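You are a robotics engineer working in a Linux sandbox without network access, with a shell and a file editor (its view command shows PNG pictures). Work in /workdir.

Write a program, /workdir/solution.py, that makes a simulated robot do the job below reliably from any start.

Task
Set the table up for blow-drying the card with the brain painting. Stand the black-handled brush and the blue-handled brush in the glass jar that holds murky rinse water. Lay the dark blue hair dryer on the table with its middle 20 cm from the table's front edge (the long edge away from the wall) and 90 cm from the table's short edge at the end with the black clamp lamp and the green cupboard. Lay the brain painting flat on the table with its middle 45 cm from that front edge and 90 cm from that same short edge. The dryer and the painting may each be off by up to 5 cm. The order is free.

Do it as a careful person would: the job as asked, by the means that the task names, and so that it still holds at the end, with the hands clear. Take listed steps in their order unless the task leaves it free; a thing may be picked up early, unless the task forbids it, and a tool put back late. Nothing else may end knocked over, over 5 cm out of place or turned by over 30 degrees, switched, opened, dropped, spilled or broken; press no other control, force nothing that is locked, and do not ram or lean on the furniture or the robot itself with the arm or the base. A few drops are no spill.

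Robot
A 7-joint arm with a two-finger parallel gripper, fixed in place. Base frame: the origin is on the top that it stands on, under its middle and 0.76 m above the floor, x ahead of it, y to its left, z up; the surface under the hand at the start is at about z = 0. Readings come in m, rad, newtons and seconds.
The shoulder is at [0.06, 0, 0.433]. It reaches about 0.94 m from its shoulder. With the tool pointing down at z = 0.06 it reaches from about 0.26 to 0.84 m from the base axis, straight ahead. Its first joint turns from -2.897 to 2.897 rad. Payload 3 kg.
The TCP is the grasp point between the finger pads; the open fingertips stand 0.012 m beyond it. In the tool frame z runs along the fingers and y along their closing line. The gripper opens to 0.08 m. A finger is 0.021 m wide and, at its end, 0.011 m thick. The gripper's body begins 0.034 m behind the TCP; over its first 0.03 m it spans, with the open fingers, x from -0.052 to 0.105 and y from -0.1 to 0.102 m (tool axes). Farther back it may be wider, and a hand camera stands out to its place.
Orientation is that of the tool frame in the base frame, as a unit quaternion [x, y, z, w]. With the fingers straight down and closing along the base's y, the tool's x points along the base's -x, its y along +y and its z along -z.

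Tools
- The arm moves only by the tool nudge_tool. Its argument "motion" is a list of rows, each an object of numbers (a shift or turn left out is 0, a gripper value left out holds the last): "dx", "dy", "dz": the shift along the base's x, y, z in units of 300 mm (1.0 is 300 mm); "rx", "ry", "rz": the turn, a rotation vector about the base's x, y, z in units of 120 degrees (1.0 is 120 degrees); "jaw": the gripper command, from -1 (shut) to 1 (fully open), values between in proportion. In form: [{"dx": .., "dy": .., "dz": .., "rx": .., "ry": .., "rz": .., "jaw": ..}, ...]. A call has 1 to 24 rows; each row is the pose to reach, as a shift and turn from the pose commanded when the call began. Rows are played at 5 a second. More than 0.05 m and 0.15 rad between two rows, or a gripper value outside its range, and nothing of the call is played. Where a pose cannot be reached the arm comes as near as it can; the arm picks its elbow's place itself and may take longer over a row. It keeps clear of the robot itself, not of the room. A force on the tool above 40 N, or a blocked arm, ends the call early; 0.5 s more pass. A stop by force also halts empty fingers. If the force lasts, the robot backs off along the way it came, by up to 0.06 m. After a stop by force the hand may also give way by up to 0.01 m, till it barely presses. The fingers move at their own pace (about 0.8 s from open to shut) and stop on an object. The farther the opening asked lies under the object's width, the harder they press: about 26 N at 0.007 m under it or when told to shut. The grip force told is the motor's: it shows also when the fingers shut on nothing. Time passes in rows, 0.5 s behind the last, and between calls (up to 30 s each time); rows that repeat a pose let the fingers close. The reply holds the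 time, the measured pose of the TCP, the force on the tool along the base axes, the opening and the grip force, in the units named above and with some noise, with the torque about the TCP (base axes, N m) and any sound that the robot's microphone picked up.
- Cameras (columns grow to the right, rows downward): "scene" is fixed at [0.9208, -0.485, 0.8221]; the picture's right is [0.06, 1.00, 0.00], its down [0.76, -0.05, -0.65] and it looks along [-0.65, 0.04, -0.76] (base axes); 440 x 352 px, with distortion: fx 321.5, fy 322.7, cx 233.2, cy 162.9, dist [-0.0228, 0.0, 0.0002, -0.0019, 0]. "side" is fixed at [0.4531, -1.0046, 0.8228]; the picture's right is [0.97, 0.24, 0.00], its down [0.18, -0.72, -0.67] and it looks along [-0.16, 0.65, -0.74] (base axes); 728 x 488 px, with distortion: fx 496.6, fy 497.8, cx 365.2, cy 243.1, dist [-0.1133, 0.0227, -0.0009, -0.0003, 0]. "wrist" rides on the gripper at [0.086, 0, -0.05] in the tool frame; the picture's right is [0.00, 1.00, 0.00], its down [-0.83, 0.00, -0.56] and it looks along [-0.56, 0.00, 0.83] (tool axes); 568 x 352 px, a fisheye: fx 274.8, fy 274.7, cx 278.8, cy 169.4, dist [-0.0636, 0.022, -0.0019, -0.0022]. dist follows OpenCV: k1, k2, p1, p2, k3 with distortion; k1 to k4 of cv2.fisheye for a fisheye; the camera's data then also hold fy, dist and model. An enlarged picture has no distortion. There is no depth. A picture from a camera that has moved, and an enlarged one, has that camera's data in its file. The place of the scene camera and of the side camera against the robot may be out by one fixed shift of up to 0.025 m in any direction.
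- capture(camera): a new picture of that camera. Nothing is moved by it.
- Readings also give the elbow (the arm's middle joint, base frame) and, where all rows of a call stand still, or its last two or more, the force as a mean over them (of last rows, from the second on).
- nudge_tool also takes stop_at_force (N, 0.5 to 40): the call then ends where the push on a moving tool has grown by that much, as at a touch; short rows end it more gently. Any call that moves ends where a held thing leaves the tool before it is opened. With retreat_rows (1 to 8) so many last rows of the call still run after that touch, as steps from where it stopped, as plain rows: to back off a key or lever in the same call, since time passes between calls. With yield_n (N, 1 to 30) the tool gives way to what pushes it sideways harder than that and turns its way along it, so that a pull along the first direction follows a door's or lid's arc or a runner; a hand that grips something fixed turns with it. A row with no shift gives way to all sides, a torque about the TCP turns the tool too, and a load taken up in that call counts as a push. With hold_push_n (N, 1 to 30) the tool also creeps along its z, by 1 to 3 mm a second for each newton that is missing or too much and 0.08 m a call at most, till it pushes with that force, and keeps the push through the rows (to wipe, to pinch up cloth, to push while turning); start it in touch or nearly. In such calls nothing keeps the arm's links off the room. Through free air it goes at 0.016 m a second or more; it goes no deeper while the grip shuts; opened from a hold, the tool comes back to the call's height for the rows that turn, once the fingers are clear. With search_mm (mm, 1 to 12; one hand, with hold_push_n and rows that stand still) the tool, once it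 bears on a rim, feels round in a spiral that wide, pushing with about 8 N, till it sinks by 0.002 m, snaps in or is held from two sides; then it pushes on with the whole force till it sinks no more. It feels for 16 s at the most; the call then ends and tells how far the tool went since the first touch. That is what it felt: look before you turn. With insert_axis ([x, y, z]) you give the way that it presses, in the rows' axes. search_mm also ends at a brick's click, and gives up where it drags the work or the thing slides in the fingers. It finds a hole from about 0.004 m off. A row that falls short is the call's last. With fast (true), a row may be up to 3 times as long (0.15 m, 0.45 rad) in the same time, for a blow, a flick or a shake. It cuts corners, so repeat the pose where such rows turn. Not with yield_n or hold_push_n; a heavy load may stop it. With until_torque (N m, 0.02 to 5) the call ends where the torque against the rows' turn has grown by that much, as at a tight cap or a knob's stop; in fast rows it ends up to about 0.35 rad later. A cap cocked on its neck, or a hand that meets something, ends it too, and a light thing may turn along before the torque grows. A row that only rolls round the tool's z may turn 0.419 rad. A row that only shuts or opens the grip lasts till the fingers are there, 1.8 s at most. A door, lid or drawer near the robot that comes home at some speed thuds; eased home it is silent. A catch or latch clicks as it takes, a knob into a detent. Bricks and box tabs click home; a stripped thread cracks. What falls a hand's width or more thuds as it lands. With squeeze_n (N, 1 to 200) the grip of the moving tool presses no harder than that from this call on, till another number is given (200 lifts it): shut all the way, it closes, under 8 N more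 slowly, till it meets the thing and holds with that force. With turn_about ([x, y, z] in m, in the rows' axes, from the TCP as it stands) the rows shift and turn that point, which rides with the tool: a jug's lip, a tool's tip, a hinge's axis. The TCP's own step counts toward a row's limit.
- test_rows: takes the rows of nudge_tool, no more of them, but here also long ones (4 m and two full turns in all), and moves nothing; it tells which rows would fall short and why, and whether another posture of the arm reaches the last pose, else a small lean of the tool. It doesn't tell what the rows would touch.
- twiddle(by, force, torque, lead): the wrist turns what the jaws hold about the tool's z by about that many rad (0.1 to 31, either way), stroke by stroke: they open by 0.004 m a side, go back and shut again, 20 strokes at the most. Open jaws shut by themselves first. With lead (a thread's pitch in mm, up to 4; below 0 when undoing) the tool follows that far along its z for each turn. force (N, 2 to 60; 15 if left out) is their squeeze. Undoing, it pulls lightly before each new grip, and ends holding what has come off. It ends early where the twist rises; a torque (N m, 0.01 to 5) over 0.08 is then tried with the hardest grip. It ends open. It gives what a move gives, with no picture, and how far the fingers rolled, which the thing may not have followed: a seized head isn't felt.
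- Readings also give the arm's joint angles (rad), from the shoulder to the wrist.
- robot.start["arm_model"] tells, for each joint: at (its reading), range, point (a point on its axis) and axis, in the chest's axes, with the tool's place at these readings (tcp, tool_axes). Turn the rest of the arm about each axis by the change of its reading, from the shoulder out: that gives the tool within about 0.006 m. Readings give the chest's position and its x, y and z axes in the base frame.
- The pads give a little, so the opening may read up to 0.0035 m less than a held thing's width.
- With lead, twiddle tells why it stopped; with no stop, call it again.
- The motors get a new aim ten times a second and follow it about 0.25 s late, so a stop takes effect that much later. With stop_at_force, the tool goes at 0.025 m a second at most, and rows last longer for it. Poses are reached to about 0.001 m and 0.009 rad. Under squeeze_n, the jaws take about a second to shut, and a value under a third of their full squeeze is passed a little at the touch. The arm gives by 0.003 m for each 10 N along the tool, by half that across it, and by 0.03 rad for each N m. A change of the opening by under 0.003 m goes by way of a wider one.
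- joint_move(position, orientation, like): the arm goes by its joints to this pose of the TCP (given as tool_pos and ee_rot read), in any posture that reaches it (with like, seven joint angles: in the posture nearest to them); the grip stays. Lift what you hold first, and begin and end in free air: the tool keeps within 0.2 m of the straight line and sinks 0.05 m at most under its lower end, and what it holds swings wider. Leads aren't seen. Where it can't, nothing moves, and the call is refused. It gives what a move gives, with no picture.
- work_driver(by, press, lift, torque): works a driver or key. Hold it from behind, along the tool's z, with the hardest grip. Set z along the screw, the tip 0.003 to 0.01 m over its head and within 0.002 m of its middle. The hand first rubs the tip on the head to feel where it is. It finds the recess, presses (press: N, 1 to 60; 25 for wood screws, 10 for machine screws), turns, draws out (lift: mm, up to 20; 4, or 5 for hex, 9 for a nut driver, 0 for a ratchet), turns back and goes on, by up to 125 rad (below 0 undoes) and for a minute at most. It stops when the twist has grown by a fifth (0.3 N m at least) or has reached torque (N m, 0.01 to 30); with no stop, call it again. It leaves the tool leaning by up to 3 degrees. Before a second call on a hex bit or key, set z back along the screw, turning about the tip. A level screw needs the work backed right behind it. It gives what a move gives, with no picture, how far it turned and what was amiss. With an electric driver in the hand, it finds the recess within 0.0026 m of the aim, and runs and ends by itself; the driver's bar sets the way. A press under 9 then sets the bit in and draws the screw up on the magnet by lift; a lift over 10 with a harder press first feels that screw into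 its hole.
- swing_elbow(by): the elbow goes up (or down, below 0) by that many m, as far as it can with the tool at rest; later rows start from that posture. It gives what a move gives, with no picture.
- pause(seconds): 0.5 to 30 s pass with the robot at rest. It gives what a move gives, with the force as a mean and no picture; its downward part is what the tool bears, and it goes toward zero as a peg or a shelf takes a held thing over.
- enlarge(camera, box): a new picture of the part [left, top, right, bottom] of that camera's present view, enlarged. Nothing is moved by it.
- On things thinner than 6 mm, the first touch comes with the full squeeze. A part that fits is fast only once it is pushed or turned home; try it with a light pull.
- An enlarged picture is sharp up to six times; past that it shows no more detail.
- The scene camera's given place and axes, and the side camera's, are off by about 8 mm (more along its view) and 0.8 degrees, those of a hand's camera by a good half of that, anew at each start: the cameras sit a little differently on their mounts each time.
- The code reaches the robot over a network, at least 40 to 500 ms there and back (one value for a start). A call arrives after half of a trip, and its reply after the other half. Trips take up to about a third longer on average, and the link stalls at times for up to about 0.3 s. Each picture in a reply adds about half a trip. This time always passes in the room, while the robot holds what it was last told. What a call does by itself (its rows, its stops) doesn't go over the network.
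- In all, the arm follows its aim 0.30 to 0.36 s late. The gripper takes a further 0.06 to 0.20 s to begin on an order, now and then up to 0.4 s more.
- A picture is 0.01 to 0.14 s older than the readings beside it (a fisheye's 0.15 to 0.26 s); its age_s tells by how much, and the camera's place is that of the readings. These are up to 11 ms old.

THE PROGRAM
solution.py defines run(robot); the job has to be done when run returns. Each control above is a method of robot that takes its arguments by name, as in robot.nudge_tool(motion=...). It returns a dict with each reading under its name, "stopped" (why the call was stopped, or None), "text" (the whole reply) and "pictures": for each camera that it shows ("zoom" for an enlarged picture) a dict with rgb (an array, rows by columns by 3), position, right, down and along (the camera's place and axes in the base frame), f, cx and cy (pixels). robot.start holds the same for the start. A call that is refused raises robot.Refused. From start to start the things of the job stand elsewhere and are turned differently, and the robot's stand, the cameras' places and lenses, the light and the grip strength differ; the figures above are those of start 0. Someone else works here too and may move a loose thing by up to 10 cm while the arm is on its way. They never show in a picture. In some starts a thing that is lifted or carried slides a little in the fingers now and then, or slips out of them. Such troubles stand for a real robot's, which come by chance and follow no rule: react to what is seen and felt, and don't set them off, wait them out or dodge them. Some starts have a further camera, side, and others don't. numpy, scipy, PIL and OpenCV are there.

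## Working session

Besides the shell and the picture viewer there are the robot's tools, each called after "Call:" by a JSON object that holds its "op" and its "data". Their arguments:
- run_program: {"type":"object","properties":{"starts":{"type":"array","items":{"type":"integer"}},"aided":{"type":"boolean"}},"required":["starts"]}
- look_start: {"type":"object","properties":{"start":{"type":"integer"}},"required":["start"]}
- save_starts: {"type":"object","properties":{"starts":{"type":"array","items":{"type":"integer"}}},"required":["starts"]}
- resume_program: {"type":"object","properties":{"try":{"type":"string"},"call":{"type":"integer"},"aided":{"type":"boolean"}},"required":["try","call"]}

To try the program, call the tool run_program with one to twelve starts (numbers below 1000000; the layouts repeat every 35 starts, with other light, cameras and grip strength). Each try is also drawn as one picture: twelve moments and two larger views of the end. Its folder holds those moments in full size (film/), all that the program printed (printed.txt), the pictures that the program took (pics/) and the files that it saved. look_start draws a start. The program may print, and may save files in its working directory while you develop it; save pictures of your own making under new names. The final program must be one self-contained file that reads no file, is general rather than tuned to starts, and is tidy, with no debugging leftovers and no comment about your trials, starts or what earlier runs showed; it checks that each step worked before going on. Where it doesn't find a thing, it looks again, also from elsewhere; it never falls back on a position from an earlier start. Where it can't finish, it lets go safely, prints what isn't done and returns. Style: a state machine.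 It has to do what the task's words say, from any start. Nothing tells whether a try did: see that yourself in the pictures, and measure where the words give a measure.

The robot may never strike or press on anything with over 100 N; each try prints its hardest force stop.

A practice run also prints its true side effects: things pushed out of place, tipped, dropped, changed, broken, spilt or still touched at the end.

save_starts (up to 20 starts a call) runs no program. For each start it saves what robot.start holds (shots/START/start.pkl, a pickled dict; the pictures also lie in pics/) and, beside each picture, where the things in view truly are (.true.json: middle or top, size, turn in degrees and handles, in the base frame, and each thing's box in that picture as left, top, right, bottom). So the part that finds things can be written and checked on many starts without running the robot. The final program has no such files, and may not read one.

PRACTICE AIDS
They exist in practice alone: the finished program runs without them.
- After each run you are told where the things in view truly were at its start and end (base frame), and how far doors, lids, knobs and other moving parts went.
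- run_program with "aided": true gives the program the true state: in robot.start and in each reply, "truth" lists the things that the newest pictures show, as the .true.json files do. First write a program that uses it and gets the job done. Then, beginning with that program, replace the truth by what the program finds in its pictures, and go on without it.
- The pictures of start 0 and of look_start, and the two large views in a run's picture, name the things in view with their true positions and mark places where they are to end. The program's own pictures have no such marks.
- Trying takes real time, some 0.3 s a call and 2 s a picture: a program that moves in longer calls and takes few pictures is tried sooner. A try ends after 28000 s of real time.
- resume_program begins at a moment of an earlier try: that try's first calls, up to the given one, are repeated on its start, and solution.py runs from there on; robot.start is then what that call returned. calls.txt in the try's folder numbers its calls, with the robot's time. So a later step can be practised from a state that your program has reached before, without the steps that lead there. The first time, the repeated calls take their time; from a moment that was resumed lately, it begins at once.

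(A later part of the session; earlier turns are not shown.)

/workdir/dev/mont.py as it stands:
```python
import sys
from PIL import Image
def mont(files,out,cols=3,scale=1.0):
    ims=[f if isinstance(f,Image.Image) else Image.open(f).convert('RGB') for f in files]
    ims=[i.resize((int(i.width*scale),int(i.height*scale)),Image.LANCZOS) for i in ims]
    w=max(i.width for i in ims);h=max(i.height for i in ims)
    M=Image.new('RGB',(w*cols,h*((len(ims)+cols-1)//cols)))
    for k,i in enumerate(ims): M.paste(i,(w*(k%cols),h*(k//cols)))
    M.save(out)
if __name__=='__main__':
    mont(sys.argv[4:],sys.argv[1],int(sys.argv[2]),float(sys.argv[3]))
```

Call:
{"op": "run_program", "data": {"starts": [7,10,16,22,29], "aided": true}}

```text
start 7: the program ran to its end; ended at 71 s after 52 calls; force stops 1, the hardest at 40 N; side effects: none; picture: runs/007_start7/film.png
truly, at the start (base frame, m): flat brush middle [0.299, -0.382, 0.004], turned -179.0 degrees; rinse water jar middle [0.011, -0.429, 0.053], turned -6.0 degrees; round brush middle [0.245, -0.624, 0.004], turned 79.0 degrees; hair dryer middle [0.561, -0.725, 0.046], turned 49.0 degrees; work table front strip top [0.265, -0.654, 0.0], turned -45.0 degrees; brain painting middle [0.553, -0.32, 0.001]; paint-stained table middle top [0.439, -0.368, 0.0], turned -45.0 degrees; black lamp head middle [0.442, -0.039, 0.422], turned to -0.0 degrees (shut -25.0, open 40.0); indigo paint pan middle [0.516, -0.128, 0.008], turned -43.0 degrees; violet paint pan middle [0.534, -0.144, 0.008], turned -43.0 degrees; sap green paint pan middle [0.552, -0.161, 0.008], turned -43.0 degrees; burnt sienna paint pan middle [0.57, -0.178, 0.008], turned -43.0 degrees; speckled paint box middle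 [0.561, -0.165, 0.009], turned -43.0 degrees; lamp black paint pan middle [0.588, -0.195, 0.008], turned -43.0 degrees; blank card middle [0.392, -0.074, 0.0]; cobalt blue paint pan middle [0.54, -0.102, 0.008], turned -43.0 degrees
truly, at the end (base frame, m): flat brush middle [0.005, -0.445, 0.087], turned 82.0 degrees; rinse water jar middle [0.011, -0.429, 0.053], turned -6.0 degrees; round brush middle [0.02, -0.442, 0.08], turned 110.0 degrees; hair dryer middle [0.561, -0.725, 0.046], turned 49.0 degrees; work table front strip top [0.265, -0.654, 0.0], turned -45.0 degrees; brain painting middle [0.553, -0.32, 0.001]; paint-stained table middle top [0.439, -0.368, 0.0], turned -45.0 degrees
truly, parts that move: black lamp head turns from -25 (shut) to 40 (open) degrees: -0 at the start, -0 to -0 on the way, -0 at the end; dryer filter lid turns from 0 (shut) to 110 (open) degrees: -0 at the start, -0 to -0 on the way, -0 at the end; cool shot button slides from 0 (shut) to 4 (open) mm: -0 at the start, -0 to -0 on the way, -0 at the end; dryer speed switch slides from 0 (shut) to 16 (open) mm: -0 at the start, -0 to -0 on the way, -0 at the end; dryer heat switch slides from 0 (shut) to 16 (open) mm: 16 at the start, 16 to 16 on the way, 16 at the end

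start 10: the program ran to its end; ended at 67 s after 52 calls; force stops 0; side effects: none; picture: runs/007_start10/film.png
truly, at the start (base frame, m): flat brush middle [0.277, -0.344, 0.004], turned 75.0 degrees; rinse water jar middle [0.079, -0.346, 0.053], turned 103.0 degrees; round brush middle [0.168, -0.597, 0.004], turned -127.0 degrees; hair dryer middle [0.563, -0.457, 0.046], turned -131.0 degrees; work table front strip top [0.265, -0.654, 0.0], turned -45.0 degrees; brain painting middle [0.553, -0.32, 0.001]; paint-stained table middle top [0.439, -0.368, 0.0], turned -45.0 degrees; black lamp head middle [0.442, -0.039, 0.422], turned to -0.0 degrees (shut -25.0, open 40.0); dryer heat switch middle [0.5, -0.48, 0.041], slid to 0.016 (shut 0.0, open 0.016); indigo paint pan middle [0.516, -0.128, 0.008], turned -43.0 degrees; violet paint pan middle [0.534, -0.144, 0.008], turned -43.0 degrees; sap green paint pan middle [0.552, -0.161, 0.008], turned -43.0 degrees; blank card middle [0.392, -0.074, 0.0]; dryer speed switch middle [0.517, -0.49, 0.045], slid to -0.0 (shut 0.0, open 0.016); burnt sienna paint pan middle [0.57, -0.178, 0.008], turned -43.0 degrees; speckled paint box middle [0.561, -0.165, 0.009], turned -43.0 degrees
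truly, at the end (base frame, m): flat brush middle [0.075, -0.362, 0.086], turned 92.0 degrees; rinse water jar middle [0.079, -0.346, 0.053], turned 103.0 degrees; round brush middle [0.084, -0.355, 0.076], turned 86.0 degrees; hair dryer middle [0.563, -0.457, 0.046], turned -131.0 degrees; work table front strip top [0.265, -0.654, 0.0], turned -45.0 degrees; brain painting middle [0.553, -0.32, 0.001]; paint-stained table middle top [0.439, -0.368, 0.0], turned -45.0 degrees
truly, parts that move: black lamp head turns from -25 (shut) to 40 (open) degrees: -0 at the start, -0 to -0 on the way, -0 at the end; dryer heat switch slides from 0 (shut) to 16 (open) mm: 16 at the start, 16 to 16 on the way, 16 at the end; dryer speed switch slides from 0 (shut) to 16 (open) mm: -0 at the start, -0 to -0 on the way, -0 at the end; dryer filter lid turns from 0 (shut) to 110 (open) degrees: -0 at the start, -0 to -0 on the way, -0 at the end

start 16: the program ran to its end; ended at 67 s after 52 calls; force stops 0; side effects: none; picture: runs/007_start16/film.png
truly, at the start (base frame, m): flat brush middle [0.309, 0.131, 0.004], turned -88.0 degrees; rinse water jar middle [0.241, -0.193, 0.053], turned 45.0 degrees; round brush middle [0.52, 0.175, 0.004], turned 45.0 degrees; hair dryer middle [0.502, 0.363, 0.046], turned 145.0 degrees; work table front strip top [0.513, 0.124, 0.0], turned 45.0 degrees; brain painting middle [0.178, 0.412, 0.001]; paint-stained table middle top [0.226, 0.297, 0.0], turned 45.0 degrees
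truly, at the end (base frame, m): flat brush middle [0.257, -0.201, 0.087], turned 133.0 degrees; rinse water jar middle [0.241, -0.193, 0.053], turned 45.0 degrees; round brush middle [0.247, -0.201, 0.076], turned 133.0 degrees; hair dryer middle [0.502, 0.363, 0.046], turned 145.0 degrees; work table front strip top [0.513, 0.124, 0.0], turned 45.0 degrees; brain painting middle [0.178, 0.412, 0.001]; paint-stained table middle top [0.226, 0.297, 0.0], turned 45.0 degrees
truly, parts that move: dryer filter lid turns from 0 (shut) to 110 (open) degrees: -0 at the start, -0 to -0 on the way, -0 at the end; dryer speed switch slides from 0 (shut) to 16 (open) mm: -0 at the start, -0 to -0 on the way, -0 at the end; dryer heat switch slides from 0 (shut) to 16 (open) mm: 16 at the start, 16 to 16 on the way, 16 at the end; black lamp head turns from -25 (shut) to 40 (open) degrees: -0 at the start, -0 to -0 on the way, -0 at the end

start 22: the program crashed; ended at 61 s after 41 calls; force stops 0; side effects: flat brush is still touched; picture: runs/007_start22/film.png
truly, at the start (base frame, m): flat brush middle [0.41, -0.416, 0.004], turned 44.0 degrees; rinse water jar middle [0.194, -0.54, 0.053], turned -108.0 degrees; round brush middle [0.337, -0.723, 0.004], turned -179.0 degrees; hair dryer middle [0.623, -0.504, 0.046], turned 34.0 degrees; work table front strip top [0.265, -0.654, 0.0], turned -45.0 degrees; brain painting middle [0.553, -0.32, 0.001]; paint-stained table middle top [0.439, -0.368, 0.0], turned -45.0 degrees
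truly, at the end (base frame, m): flat brush middle [0.412, -0.418, 0.253], turned 44.0 degrees; rinse water jar middle [0.194, -0.54, 0.053], turned -108.0 degrees; round brush middle [0.336, -0.724, 0.004], turned -179.0 degrees; hair dryer middle [0.623, -0.504, 0.046], turned 34.0 degrees; work table front strip top [0.265, -0.654, 0.0], turned -45.0 degrees; brain painting middle [0.553, -0.32, 0.001]; paint-stained table middle top [0.439, -0.368, 0.0], turned -45.0 degrees; cool shot button middle [0.642, -0.476, 0.031], slid to -0.0 (shut 0.0, open 0.004); dryer speed switch middle [0.675, -0.485, 0.045], slid to -0.0 (shut 0.0, open 0.016); dryer filter lid middle [0.676, -0.383, 0.047], turned to -0.0 degrees (shut 0.0, open 110.0); dryer heat switch middle [0.69, -0.499, 0.041], slid to 0.016 (shut 0.0, open 0.016); lamp black paint pan middle [0.588, -0.195, 0.008], turned -43.0 degrees; viridian paint pan middle [0.623, -0.228, 0.008], turned -43.0 degrees; burnt sienna paint pan middle [0.57, -0.178, 0.008], turned -43.0 degrees; olive green paint pan middle [0.641, -0.244, 0.008], turned -43.0 degrees; sap green paint pan middle [0.552, -0.161, 0.008], turned -43.0 degrees
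truly, parts that move: black lamp head turns from -25 (shut) to 40 (open) degrees: -0 at the start, -0 to -0 on the way, -0 at the end; cool shot button slides from 0 (shut) to 4 (open) mm: -0 at the start, -0 to -0 on the way, -0 at the end; dryer speed switch slides from 0 (shut) to 16 (open) mm: -0 at the start, -0 to -0 on the way, -0 at the end; dryer heat switch slides from 0 (shut) to 16 (open) mm: 16 at the start, 16 to 16 on the way, 16 at the end; dryer filter lid turns from 0 (shut) to 110 (open) degrees: -0 at the start, -0 to -0 on the way, -0 at the end
Traceback (most recent call last):
  File "solution.py", line 42, in run
    r=jm(a,p0+Z*0.03,R,q); P(brief(r),a.q)
  File "/workdir/dev/plan.py", line 66, in jm
    return a.take(a.r.joint_move(position=[float(v) for v in p],orientation=quat(R),like=[float(v) for v in q]))
                  ~~~~~~~~~~~~~~^^^^^^^^^^^^^^^^^^^^^^^^^^^^^^^^^^^^^^^^^^^^^^^^^^^^^^^^^^^^^^^^^^^^^^^^^^^^^^^
Refused: it found no way there; nothing moved

start 29: the program ran to its end; ended at 80 s after 51 calls; force stops 0; side effects: none; picture: runs/007_start29/film.png
truly, at the start (base frame, m): flat brush middle [0.329, -0.443, 0.004], turned -48.0 degrees; rinse water jar middle [0.141, -0.472, 0.053], turned -104.0 degrees; round brush middle [0.25, -0.767, 0.004], turned -18.0 degrees; hair dryer middle [0.586, -0.486, 0.046], turned -48.0 degrees; work table front strip top [0.265, -0.654, 0.0], turned -45.0 degrees; brain painting middle [0.553, -0.32, 0.001]; paint-stained table middle top [0.439, -0.368, 0.0], turned -45.0 degrees
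truly, at the end (base frame, m): flat brush middle [0.131, -0.485, 0.087], turned 63.0 degrees; rinse water jar middle [0.141, -0.472, 0.053], turned -104.0 degrees; round brush middle [0.153, -0.487, 0.083], turned 129.0 degrees; hair dryer middle [0.586, -0.486, 0.046], turned -48.0 degrees; work table front strip top [0.265, -0.654, 0.0], turned -45.0 degrees; brain painting middle [0.553, -0.32, 0.001]; paint-stained table middle top [0.439, -0.368, 0.0], turned -45.0 degrees
truly, parts that move: dryer heat switch slides from 0 (shut) to 16 (open) mm: 16 at the start, 16 to 16 on the way, 16 at the end; dryer speed switch slides from 0 (shut) to 16 (open) mm: -0 at the start, -0 to -0 on the way, -0 at the end; cool shot button slides from 0 (shut) to 4 (open) mm: -0 at the start, -0 to -0 on the way, -0 at the end; black lamp head turns from -25 (shut) to 40 (open) degrees: -0 at the start, -0 to -0 on the way, -0 at the end
```

```bash
cd /workdir/runs; for s in 7 22 29; do echo == $s; sed -e 's/stopped in row \([0-9]*\): the force on the tool changed by as much as was asked; the commanded pose now lies on the row.s line, as far along as the tool got/TOUCH\1/g' -e 's/wrist_torque=[^]]*]//' 007_start$s/log.txt | cut -c1-260; done; F=""; for s in 7 29; do F="$F $(ls 007_start$s/pics/*zoom.png)"; done;  python3 ../dev/mont.py /tmp/a.png 4 0.6 $F $(ls 007_start7/pics/*wrist.png | tail -4)
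```

```text
== 7
   start c_tool [ 0.072 -0.165  0.345] yaw 79.0 tilt 0 [0.0, 0.008] open 0.08
round brush 0 20 0 0.035 [-1.376  1.391  0.046  0.841  0.094  1.234  0.357] 0.08790727812537831 0.04046363897956943
   pre c_tool [ 0.032 -0.001  0.066] yaw 79.0 tilt 0 [0.0, 0.008] open 0.0296
clock=10.7 stopped=None tool_pos=[0.2341, -0.6766, 0.0148] force=[0.4, -1.6, 2.2]  opening=0.0299 grasp_force=0.0  [ 0.235 -0.676  0.015]
clock=12.3 stopped=None tool_pos=[0.2344, -0.6767, 0.0148] force=[0.2, -0.5, 2.7]  opening=0.0043 grasp_force=24.7 mean force: [0.65, -0.19, 2.93]
   grip c_tool [0.047 0.    0.028] yaw 79.0 tilt 0 [0.0, 0.008] open 0.0043
   up c_tool [0.047 0.001 0.029] yaw 79.0 tilt 0 [0.049, 0.057] open 0.0043
   up c_tool [0.047 0.    0.029] yaw 79.0 tilt 0 [0.248, 0.257] open 0.0043
[-45, -59, -75, -90, -104, -119, -135, -150, -180, -165, -29, -14, 165]
ins -45.00000000000005 [-1.619  1.052 -0.022  1.144 -0.087  2.428 -3.232] 0.0332782252138142
clock=23.9 stopped=None tool_pos=[0.0116, -0.4756, 0.2849] force=[0.1, -0.8, 0.1]  opening=0.0042 grasp_force=24.9  [-1.627  1.    -0.007  1.159 -0.094  2.468 -3.227]
   over c_tool [0.049 0.001 0.03 ] yaw 90.0 tilt 105 [0.152, 0.316] open 0.0042
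clock=30.4 stopped=None tool_pos=[0.0103, -0.4624, 0.148] force=[0.5, -0.1, -0.7]  opening=0.0044 grasp_force=24.8  [-1.639  1.243  0.003  1.082 -0.091  2.295 -3.203]
   in c_tool [0.05 0.   0.03] yaw 91.0 tilt 104 [0.013, 0.178] open 0.0044
   out c_tool [ 0.197 -0.003  0.069] yaw 93.0 tilt 114 [0.004, 0.161] open 0.0303
{'name': 'round brush', 'centre': [0.012, -0.448, 0.082], 'size': [0.168, 0.008, 0.008], 'yaw': 93.0, 'tilt': 114, 'foot_top_z': [0.004, 0.161]} {'name': 'rinse water jar', 'centre': [0.011, -0.429, 0.053], 'size': [0.08, 0.08, 0.105], 'yaw': -6.0, 'tilt': 0, 
   start c_tool [ 0.268 -0.29   0.142] yaw -179.0 tilt 0 [0.0, 0.008] open 0.0303
flat brush 0 20 0 0.035 [-0.696  0.817 -0.143  2.104 -0.324  0.488 -0.518] 0.1545541658727777 0.04046363897956943
   pre c_tool [-0.006 -0.003  0.053] yaw -180.0 tilt 0 [0.0, 0.008] open 0.0303
MOVED [ 0.299 -0.382  0.004] {'name': 'flat brush', 'centre': [0.351, -0.385, 0.004], 'size': [0.192, 0.008, 0.008], 'yaw': -180.0, 'tilt': 0, 'foot_top_z': [0.0, 0.008]}
clock=46.3 stopped=stopped in row 6: the force on the tool passed its limit at 40 N (the readings are from after the stop); the commanded pose is now the measured one tool_pos=[0.3647, -0.3794, 0.0148] force=[0.8, 0.1, 1.3]  opening=0.0303 grasp_force=0.1 stop
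clock=48.8 stopped=None tool_pos=[0.3648, -0.3796, 0.0159] force=[-0.5, -0.4, -0.3]  opening=0.0066 grasp_force=24.9 mean force: [-0.07, 0.2, 0.11] | stops so far: 1, the hardest at 40 N
   grip c_tool [ 0.009 -0.     0.016] yaw -178.0 tilt 1 [0.0, 0.008] open 0.0066
   up c_tool [ 0.006 -0.     0.024] yaw -179.0 tilt 18 [0.012, 0.078] open 0.006
   up c_tool [ 0.006 -0.001  0.023] yaw -179.0 tilt 18 [0.213, 0.279] open 0.006
[-45, -59, -75, -90, -104, -119, -135, -150, -165, -180, -29, -14, 165, 0]
ins -45.00000000000005 [-1.618  1.04  -0.022  1.102 -0.091  2.479 -3.238] 0.019912490982003705
clock=58.9 stopped=None tool_pos=[0.011, -0.4824, 0.3086] force=[-0.3, 0.9, 0.4]  opening=0.006 grasp_force=25.3 stops so far: 1, the hardest at 40 N [-1.618  0.99  -0.021  1.114 -0.094  2.519 -3.245]
   over c_tool [0.006 0.    0.024] yaw 89.0 tilt 123 [0.218, 0.383] open 0.006
clock=65.4 stopped=None tool_pos=[0.0103, -0.4706, 0.1708] force=[-0.5, -1.0, 0.1]  opening=0.006 grasp_force=25.1 stops so far: 1, the hardest at 40 N [-1.634  1.227 -0.007  1.049 -0.084  2.349 -3.215]
   in c_tool [ 0.006 -0.001  0.023] yaw 89.0 tilt 122 [0.08, 0.246] open 0.006
   out c_tool [0.213 0.006 0.082] yaw 82.0 tilt 122 [0.003, 0.17] open 0.0301
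{'name': 'flat brush', 'centre': [0.005, -0.445, 0.087], 'size': [0.192, 0.008, 0.008], 'yaw': 82.0, 'tilt': 122, 'foot_top_z': [0.003, 0.17]} {'name': 'rinse water jar', 'centre': [0.011, -0.429, 0.053], 'size': [0.08, 0.08, 0.105], 'yaw': -6.0, 'tilt': 0, 'f
== 22
   start c_tool [-0.02  -0.263  0.349] yaw -179.0 tilt 0 [0.0, 0.008] open 0.0801
round brush 0 0 12 0.035 [-1.104  1.405 -0.054  0.91  -0.061  0.639 -1.08 ] 0.11691879054317984 0.03040141282242311
   pre c_tool [0.049 0.008 0.054] yaw -179.0 tilt 0 [0.0, 0.008] open 0.0304
clock=12.2 stopped=None tool_pos=[0.3855, -0.7194, 0.0173] force=[0.3, 0.7, 1.5]  opening=0.0303 grasp_force=0.1  [ 0.386 -0.719  0.019]
clock=13.8 stopped=None tool_pos=[0.3856, -0.7194, 0.0176] force=[1.2, -0.1, 0.3]  opening=0.0 grasp_force=17.8 mean force: [-0.08, 0.17, 1.35]
   grip c_tool [ 0.049 -0.001  0.014] yaw -179.0 tilt 17 [-0.003, 0.011] open 0.0
   up c_tool [0.049 0.009 0.062] yaw -179.0 tilt 18 [-0.001, 0.009] open 0.0
   up c_tool [0.05  0.051 0.259] yaw -179.0 tilt 18 [-0.001, 0.009] open 0.0
[-104, -119, -135, -165, -150]
ins -104.99999999999999 [-1.699  1.128 -0.098  1.289  1.239  2.282 -2.476] 0.019144926850276592
clock=23.2 stopped=None tool_pos=[0.1531, -0.5637, 0.2796] force=[-0.5, 0.6, 1.4]  opening=0.0 grasp_force=18.1  [-1.716  1.049 -0.073  1.353  1.23   2.272 -2.457]
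   over c_tool [ 0.288 -0.229  0.006] yaw -179.0 tilt 18 [-0.001, 0.009] open 0.0
clock=30.7 stopped=None tool_pos=[0.1628, -0.5589, 0.1403] force=[-0.6, 0.0, 0.2]  opening=0.0 grasp_force=17.2  [-1.73   1.424 -0.035  1.03   1.199  2.231 -2.501]
   in c_tool [ 0.15  -0.229  0.029] yaw -179.0 tilt 18 [-0.001, 0.009] open 0.0
   out c_tool [ 0.286 -0.229  0.052] yaw -179.0 tilt 18 [-0.001, 0.009] open 0.0303
{'name': 'round brush', 'centre': [0.336, -0.724, 0.004], 'size': [0.168, 0.008, 0.008], 'yaw': -179.0, 'tilt': 18, 'foot_top_z': [-0.001, 0.009]} {'name': 'rinse water jar', 'centre': [0.194, -0.54, 0.053], 'size': [0.08, 0.08, 0.105], 'yaw': -108.0, 'tilt': 
   start c_tool [0.343 0.001 0.261] yaw 44.0 tilt 0 [0.0, 0.008] open 0.0303
flat brush 0 20 0 0.035 [-0.966  0.886 -0.056  1.921  0.795  0.553  0.643] 0.04957713795818182 0.04046363897956943
   pre c_tool [ 0.042 -0.001  0.073] yaw 44.0 tilt 0 [0.0, 0.008] open 0.0303
clock=50.9 stopped=TOUCH6 tool_pos=[0.3626, -0.4633, 0.0151] force=[1.0, 1.3, 0.8]  opening=0.03 grasp_force=1.0 TOUCH6 [ 0.363 -0.461  0.015]
clock=54.0 stopped=None tool_pos=[0.3628, -0.462, 0.016] force=[-0.1, 0.2, 0.6]  opening=0.004 grasp_force=24.1 mean force: [0.06, 0.02, 0.4]
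   grip c_tool [ 0.059 -0.     0.034] yaw 44.0 tilt 0 [0.0, 0.008] open 0.004
   up c_tool [0.059 0.    0.034] yaw 44.0 tilt 0 [0.049, 0.057] open 0.004
   up c_tool [ 0.058 -0.     0.034] yaw 44.0 tilt 0 [0.249, 0.257] open 0.004
[-90, -104, -119, -135, -165, -150, -180]
ins -90.0 [-1.589  1.107 -0.192  1.044  1.007  2.296 -2.484] 0.016878309602619698
== 29
   start c_tool [ 0.068 -0.308  0.347] yaw -18.0 tilt 0 [0.0, 0.008] open 0.0801
round brush 1 20 0 0.035 [-1.374  1.328 -0.081  1.052  0.629  0.689 -1.55 ] 0.1253531564328364 0.026596293254405594
   pre c_tool [-0.033 -0.001  0.067] yaw -18.0 tilt 0 [0.0, 0.008] open 0.0297
clock=12.8 stopped=None tool_pos=[0.1996, -0.7502, 0.0149] force=[0.5, -0.1, 0.5]  opening=0.0297 grasp_force=0.0  [ 0.199 -0.751  0.015]
clock=14.6 stopped=None tool_pos=[0.1997, -0.7503, 0.0149] force=[-0.3, -0.2, 3.2]  opening=0.0045 grasp_force=36.7 mean force: [0.43, 0.81, 3.09]
   grip c_tool [-0.046 -0.001  0.028] yaw -18.0 tilt 1 [0.0, 0.008] open 0.0045
   up c_tool [-0.046 -0.001  0.028] yaw -18.0 tilt 1 [0.049, 0.057] open 0.0045
   up c_tool [-0.047  0.     0.028] yaw -18.0 tilt 1 [0.248, 0.256] open 0.0045
[0, -75, 14, -90, 29, -104, 45, -119, 104, 59, -135, -165, 90, 75, -150, -59, -14]
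ins 0.0 [-1.064  1.094 -0.133  1.102 -0.458  2.334 -0.483] 0.0325036867852881
clock=25.4 stopped=None tool_pos=[0.1736, -0.5049, 0.2839] force=[0.1, -0.3, 0.1]  opening=0.0044 grasp_force=36.7  [-1.037  1.037 -0.173  1.134 -0.456  2.347 -0.517]
   over c_tool [-0.046  0.     0.029] yaw 135.0 tilt 105 [0.153, 0.317] open 0.0044
clock=33.1 stopped=None tool_pos=[0.1649, -0.4964, 0.147] force=[0.5, 0.4, 0.4]  opening=0.0044 grasp_force=36.9  [-1.059  1.312 -0.171  0.99  -0.379  2.234 -0.45 ]
   in c_tool [-0.047 -0.     0.029] yaw 133.0 tilt 105 [0.016, 0.18] open 0.0044
   out c_tool [-0.192 -0.002  0.065] yaw 130.0 tilt 112 [0.003, 0.162] open 0.0304
{'name': 'round brush', 'centre': [0.153, -0.487, 0.083], 'size': [0.168, 0.008, 0.008], 'yaw': 130.0, 'tilt': 112, 'foot_top_z': [0.003, 0.162]} {'name': 'rinse water jar', 'centre': [0.141, -0.472, 0.053], 'size': [0.08, 0.08, 0.105], 'yaw': -104.0, 'tilt': 
   start c_tool [-0.279  0.153 -0.021] yaw -48.0 tilt 0 [0.0, 0.008] open 0.0304
flat brush 1 10 0 0.035 [-1.086  0.807 -0.042  2.41  -0.311 -0.255  0.034] 0.017242429981199146 0.044391026684225336
   pre c_tool [-0.054  0.     0.061] yaw -48.0 tilt 0 [0.0, 0.008] open 0.0304
clock=51.8 stopped=None tool_pos=[0.2871, -0.3961, 0.0135] force=[-0.5, 1.2, 1.6]  opening=0.0304 grasp_force=0.0  [ 0.287 -0.396  0.014]
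clock=53.6 stopped=None tool_pos=[0.2871, -0.396, 0.0135] force=[0.0, 0.1, 4.0]  opening=0.0045 grasp_force=37.2 mean force: [-0.13, 0.76, 3.1]
   grip c_tool [-0.061  0.     0.02 ] yaw -48.0 tilt 0 [0.0, 0.008] open 0.0045
   up c_tool [-0.061 -0.     0.02 ] yaw -48.0 tilt 0 [0.049, 0.057] open 0.0045
   up c_tool [-0.061 -0.001  0.02 ] yaw -48.0 tilt 0 [0.248, 0.256] open 0.0045
[-75, 14, -90, 29, -104, 45, -119, 104, 59, -135, -165, 90, 75, -150, 0]
ins -75.00000000000001 [-1.804  1.151  0.17   1.057  0.603  2.453  0.621] 0.029813287380959164
clock=64.4 stopped=None tool_pos=[0.116, -0.5152, 0.3056] force=[-0.4, -0.3, 0.0]  opening=0.0045 grasp_force=37.2  [-1.799  1.089  0.155  1.094  0.632  2.478  0.635]
   over c_tool [-0.061  0.     0.02 ] yaw 60.0 tilt 105 [0.153, 0.341] open 0.0045
clock=72.1 stopped=None tool_pos=[0.1219, -0.5048, 0.1694] force=[-0.7, -0.8, 0.4]  opening=0.0045 grasp_force=37.2  [-1.761  1.386  0.134  0.894  0.553  2.4    0.534]
   in c_tool [-0.06  -0.     0.021] yaw 60.0 tilt 105 [0.017, 0.204] open 0.0045
   out c_tool [-0.211  0.     0.027] yaw 63.0 tilt 122 [0.003, 0.17] open 0.0303
{'name': 'flat brush', 'centre': [0.131, -0.485, 0.087], 'size': [0.192, 0.008, 0.008], 'yaw': 63.0, 'tilt': 122, 'foot_top_z': [0.003, 0.17]} {'name': 'rinse water jar', 'centre': [0.141, -0.472, 0.053], 'size': [0.08, 0.08, 0.105], 'yaw': -104.0, 'tilt': 0, 
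```

View /tmp/a.png

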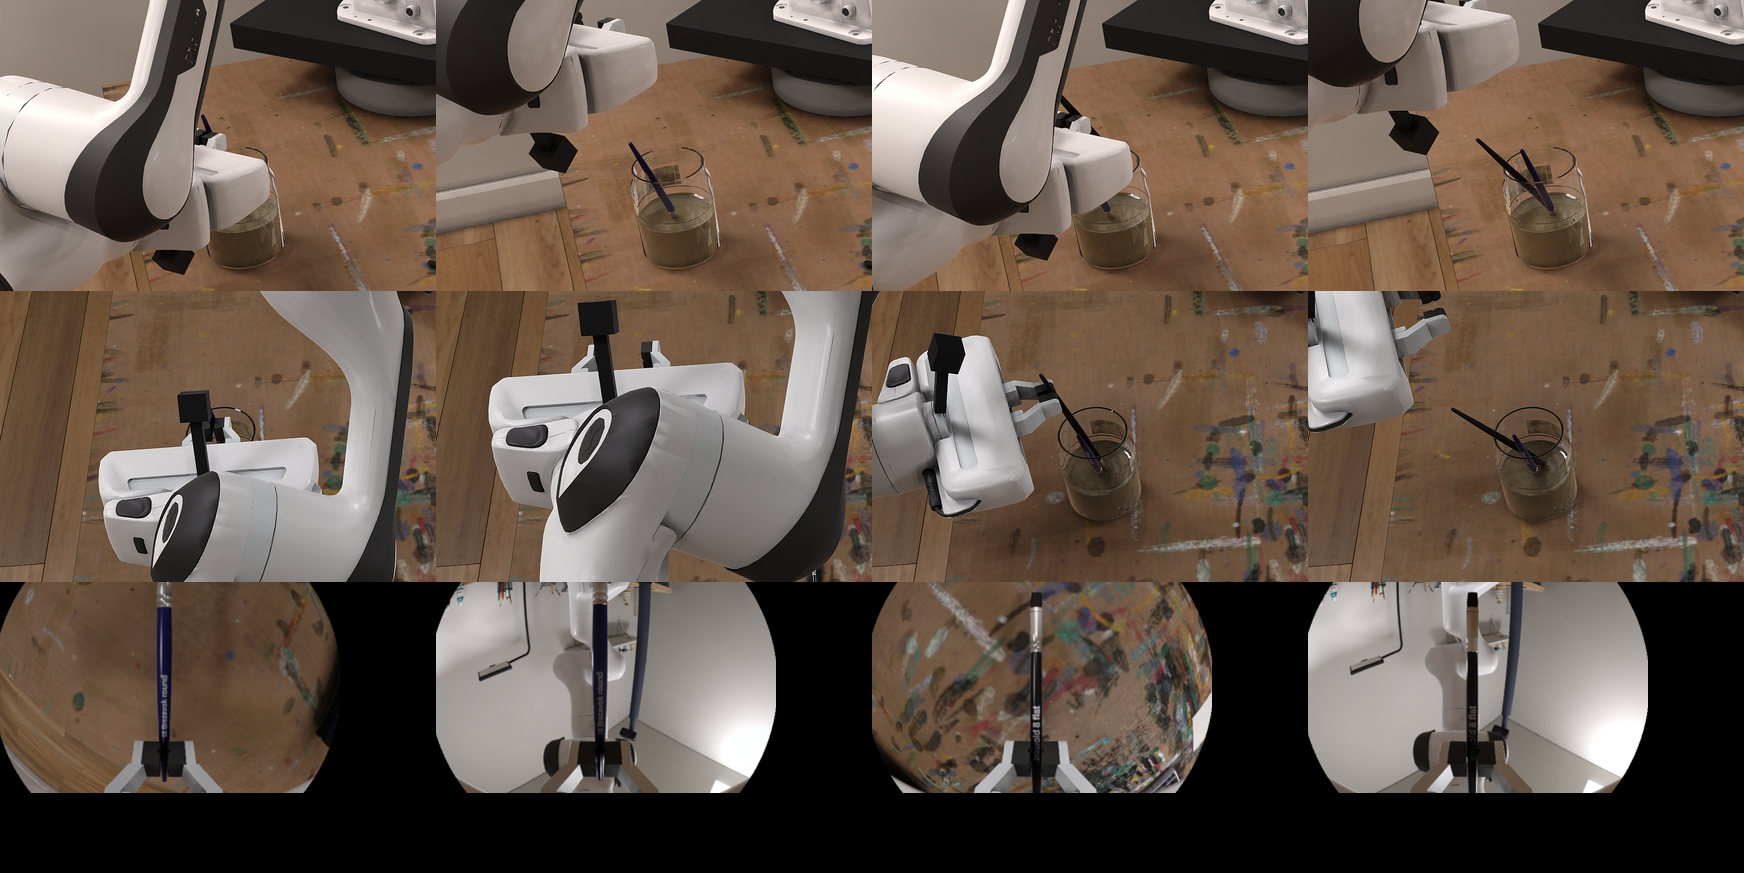

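```bash
cd /workdir; ls; ls dev runs shots | head -100; cat dev/base.py dev/kin.py dev/vis.py
```

```text
dev
dump.py
pics
runs
shots
solution.py
start0
dev:
__pycache__
base.py
kin.py
mont.py
plan.py
vis.py

runs:
003_start0
004_start0
005_start0
006_start1
006_start20
006_start3
006_start4
007_start10
007_start16
007_start22
007_start29
007_start7

shots:
0
1
10
11
12
13
14
15
16
17
18
19
2
20
21
22
23
24
25
26
27
28
29
3
30
31
32
33
34
35
36
37
38
39
4
5
6
7
8
9
import numpy as np, pickle, os, time
from scipy.spatial.transform import Rotation as Rot
Z=np.array([0,0,1.])
DOWN=np.diag([-1.,1,-1])
def tool_rot(yaw,pitch=0.0,roll=0.0):
    return Rot.from_euler('z',yaw).as_matrix()@DOWN@Rot.from_euler('y',pitch).as_matrix()@Rot.from_euler('x',roll).as_matrix()
class Arm:
    def __init__(s,robot):
        s.r=robot; s.take(robot.start); s.jaw=1.0
    def take(s,rep):
        s.rep=rep
        if 'tool_pos' in rep:
            s.p=np.array(rep['tool_pos']); s.R=Rot.from_quat(rep['ee_rot']).as_matrix(); s.q=np.array(rep['joint angles'])
        return rep
    def move(s,p=None,R=None,step=0.04,turn=0.12,jaw=None,**kw):
        p=s.p if p is None else np.array(p,float); R=s.R if R is None else R
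        while True:
            d=p-s.p; w=Rot.from_matrix(R@s.R.T).as_rotvec()
            n=max(1,int(np.ceil(max(np.linalg.norm(d)/step,np.linalg.norm(w)/turn))))
            rows=[]
            for i in range(1,min(n,24)+1):
                a=d*i/n/0.3; b=w*i/n/np.radians(120)
                row=dict(dx=a[0],dy=a[1],dz=a[2],rx=b[0],ry=b[1],rz=b[2])
                row={k:float(v) for k,v in row.items()}
                if jaw is not None: row['jaw']=jaw
                rows.append(row)
            p0=s.p.copy();R0=s.R.copy()
            rep=s.take(s.r.nudge_tool(motion=rows,**kw))
            if rep['stopped'] or n<=24: return rep
            if np.linalg.norm(s.p-p0)<0.002 and np.abs(s.R-R0).max()<0.02: return rep
    def grip(s,jaw,**kw):
        return s.take(s.r.nudge_tool(motion=[dict(jaw=jaw)]*2,**kw))
def cam_pose(at,yaw,pitch=np.radians(34)):
    R=tool_rot(yaw,pitch)
    return np.array(at)-R@np.array([0.086,0,-0.05]),R
def truth(rep):
    t=rep.get('truth')
    return t
def T(rep,name):
    for t in rep.get('truth',[]):
        if t['name']==name: return t
def brief(r):
    return ' '.join(f"{k}={r.get(k)}" for k in ['clock','stopped','tool_pos','force','wrist_torque','opening','grasp_force'])+' '+' | '.join(l for l in r['text'].split('\n') if l.split(':')[0] not in ['clock','tool_pos','ee_rot','force','wrist_torque','opening','grasp_force','joint angles','elbow',"joints allow a turn about the tool's z of",'chest position','chest axes'])
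def zoom_at(robot,cam,P,rad):
    import vis
    c=robot.start['pictures'][cam]
    u,v=vis.project(c,np.array(P)); s=c['f']*rad/np.linalg.norm(np.array(P)-c['position'])
    h,w=c['rgb'].shape[:2]
    return robot.enlarge(camera=cam,box=[int(max(0,u-s)),int(max(0,v-s)),int(min(w,u+s)),int(min(h,v+s))])
import numpy as np
from scipy.spatial.transform import Rotation as Rot
class Kinematics:
    def __init__(self, start):
        model = start["arm_model"]
        chest, axes = np.array(start["chest position"]), np.array(start["chest axes"])
        self.zero = np.array(model["at"])
        self.low, self.high = np.array(model["range"]).T
        self.points = chest + np.array(model["point"]) @ axes
        self.axes = np.array(model["axis"]) @ axes
        self.axes /= np.linalg.norm(self.axes,axis=1)[:,None]
        self.tcp = chest + np.array(model["tcp"]) @ axes
        self.tool = Rot.from_matrix((np.array(model["tool_axes"]) @ axes).T).as_matrix()

    def forward(self, q):
        rot, shift = np.tile(np.eye(3), (len(q), 1, 1)), np.zeros((len(q), 3))
        points, axes = [], []
        for point, axis, angle in zip(self.points, self.axes, (q - self.zero).T):
            points.append(rot @ point + shift)
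            axes.append(rot @ axis)
            rot = rot @ Rot.from_rotvec(angle[:, None] * axis).as_matrix()
            shift = points[-1] - rot @ point
        return rot @ self.tcp + shift, rot @ self.tool, np.stack(points, 1), np.stack(axes, 1)

    def solve(self, pos, rot, seed, margin=0.12, steps=40):
        q = np.clip(seed, self.low + margin, self.high - margin)
        for _ in range(steps):
            at, facing, points, axes = self.forward(q)
            error = np.hstack([pos - at, 0.3 * Rot.from_matrix(rot @ facing.transpose(0, 2, 1)).as_rotvec()])
            jac = np.concatenate([np.cross(axes, at[:, None] - points), 0.3 * axes], 2)
            for _ in range(2):
                step = (jac @ np.linalg.solve(jac.transpose(0, 2, 1) @ jac + 3e-4 * np.eye(6), error[..., None]))[..., 0]
                jac = jac * ~((q <= self.low + margin) & (step < 0) | (q >= self.high - margin) & (step > 0))[..., None]
            step *= np.minimum(1, 0.4 / np.abs(step).max(1, keepdims=True).clip(1e-9))
            q = np.clip(q + step, self.low + margin, self.high - margin)
        return q, np.linalg.norm(error, axis=1) < 0.002
    def seeds(self,pos,rot,swing=0.0):
        az=np.arctan2(pos[:,1],pos[:,0]-0.06)
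        yaw=np.arctan2(-rot[:,0,1],rot[:,1,1])
        q=np.tile([0,0.4,0,1.8,0,0.8,0],(len(pos),1)).astype(float)
        q[:,0]=az-0.8*swing; q[:,2]=swing
        mid=(self.low[6]+self.high[6])/2
        q[:,6]=(az-yaw-mid+np.pi)%(2*np.pi)-np.pi+mid
        return q
import numpy as np, cv2, json
from PIL import Image
def load(path):
    c=json.load(open(path.replace('.png','.json')))
    c={k:(np.array(v) if isinstance(v,list) else v) for k,v in c.items()}
    c['rgb']=np.array(Image.open(path).convert('RGB'))
    return c
def project(c,P):
    P=np.asarray(P,float)-c['position']
    x,y,z=P@c['right'],P@c['down'],P@c['along']
    d=c.get('dist'); m=c.get('model')
    if m=='fisheye':
        r=np.hypot(x,y); t=np.arctan2(r,z); t2=t*t
        s=t*(1+t2*(d[0]+t2*(d[1]+t2*(d[2]+t2*d[3]))))/np.maximum(r,1e-9)
        a,b=x*s,y*s; ok=t<1.15
    else:
        ok=z>0.01; z=np.maximum(z,0.01); a,b=x/z,y/z
        if d is not None:
            r2=a*a+b*b; ok&=r2<1.5; k=1+r2*(d[0]+r2*(d[1]+r2*d[4]))
            a,b=a*k+2*d[2]*a*b+d[3]*(r2+2*a*a),b*k+d[2]*(r2+2*b*b)+2*d[3]*a*b
    u=c['cx']+c['f']*a; v=c['cy']+c.get('fy',c['f'])*b
    return np.where(ok,u,-1e4),np.where(ok,v,-1e4)
def ortho(c,centre,yaw,w,h,res,z=0):
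    xs=(np.arange(int(w/res))+0.5)*res-w/2; ys=h/2-(np.arange(int(h/res))+0.5)*res
    X,Y=np.meshgrid(xs,ys); ca,sa=np.cos(yaw),np.sin(yaw)
    P=np.stack([centre[0]+ca*X-sa*Y,centre[1]+sa*X+ca*Y,np.full_like(X,z)],-1)
    u,v=project(c,P)
    return cv2.remap(c['rgb'],u.astype('f4'),v.astype('f4'),cv2.INTER_LINEAR)
def grid(im,w,h,res,step=0.02):
    im=im.copy()
    for k in range(-50,51):
        x=int((k*step+w/2)/res); y=int((h/2-k*step)/res)
        ov=im.copy()
        cv2.line(ov,(x,0),(x,im.shape[0]),(0,255,0),1); cv2.line(ov,(0,y),(im.shape[1],y),(0,255,0),1)
        im=cv2.addWeighted(ov,0.4,im,0.6,0)
        cv2.putText(im,str(int(round(k*step*1000))),(x+2,12),0,0.4,(255,255,0)); cv2.putText(im,str(int(round(k*step*1000))),(2,y-2),0,0.4,(255,255,0))
    return im
import glob,pickle
def start(s):
    return pickle.load(open(f'/workdir/shots/{s}/start.pkl','rb'))
def things(s):
    T={}
    for f in glob.glob(f'/workdir/shots/{s%35}/pics/*.true.json'):
        for t in json.load(open(f))['things']: T[t['name']]=t
    return T
def frame(s):
    st=things(s)['work table front strip']
    a=np.radians(st['yaw']);u=np.array([np.cos(a),np.sin(a)]);v=np.array([-u[1],u[0]])
    return np.array(st['top'][:2])-0.80*u-0.125*v,a,u,v
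```

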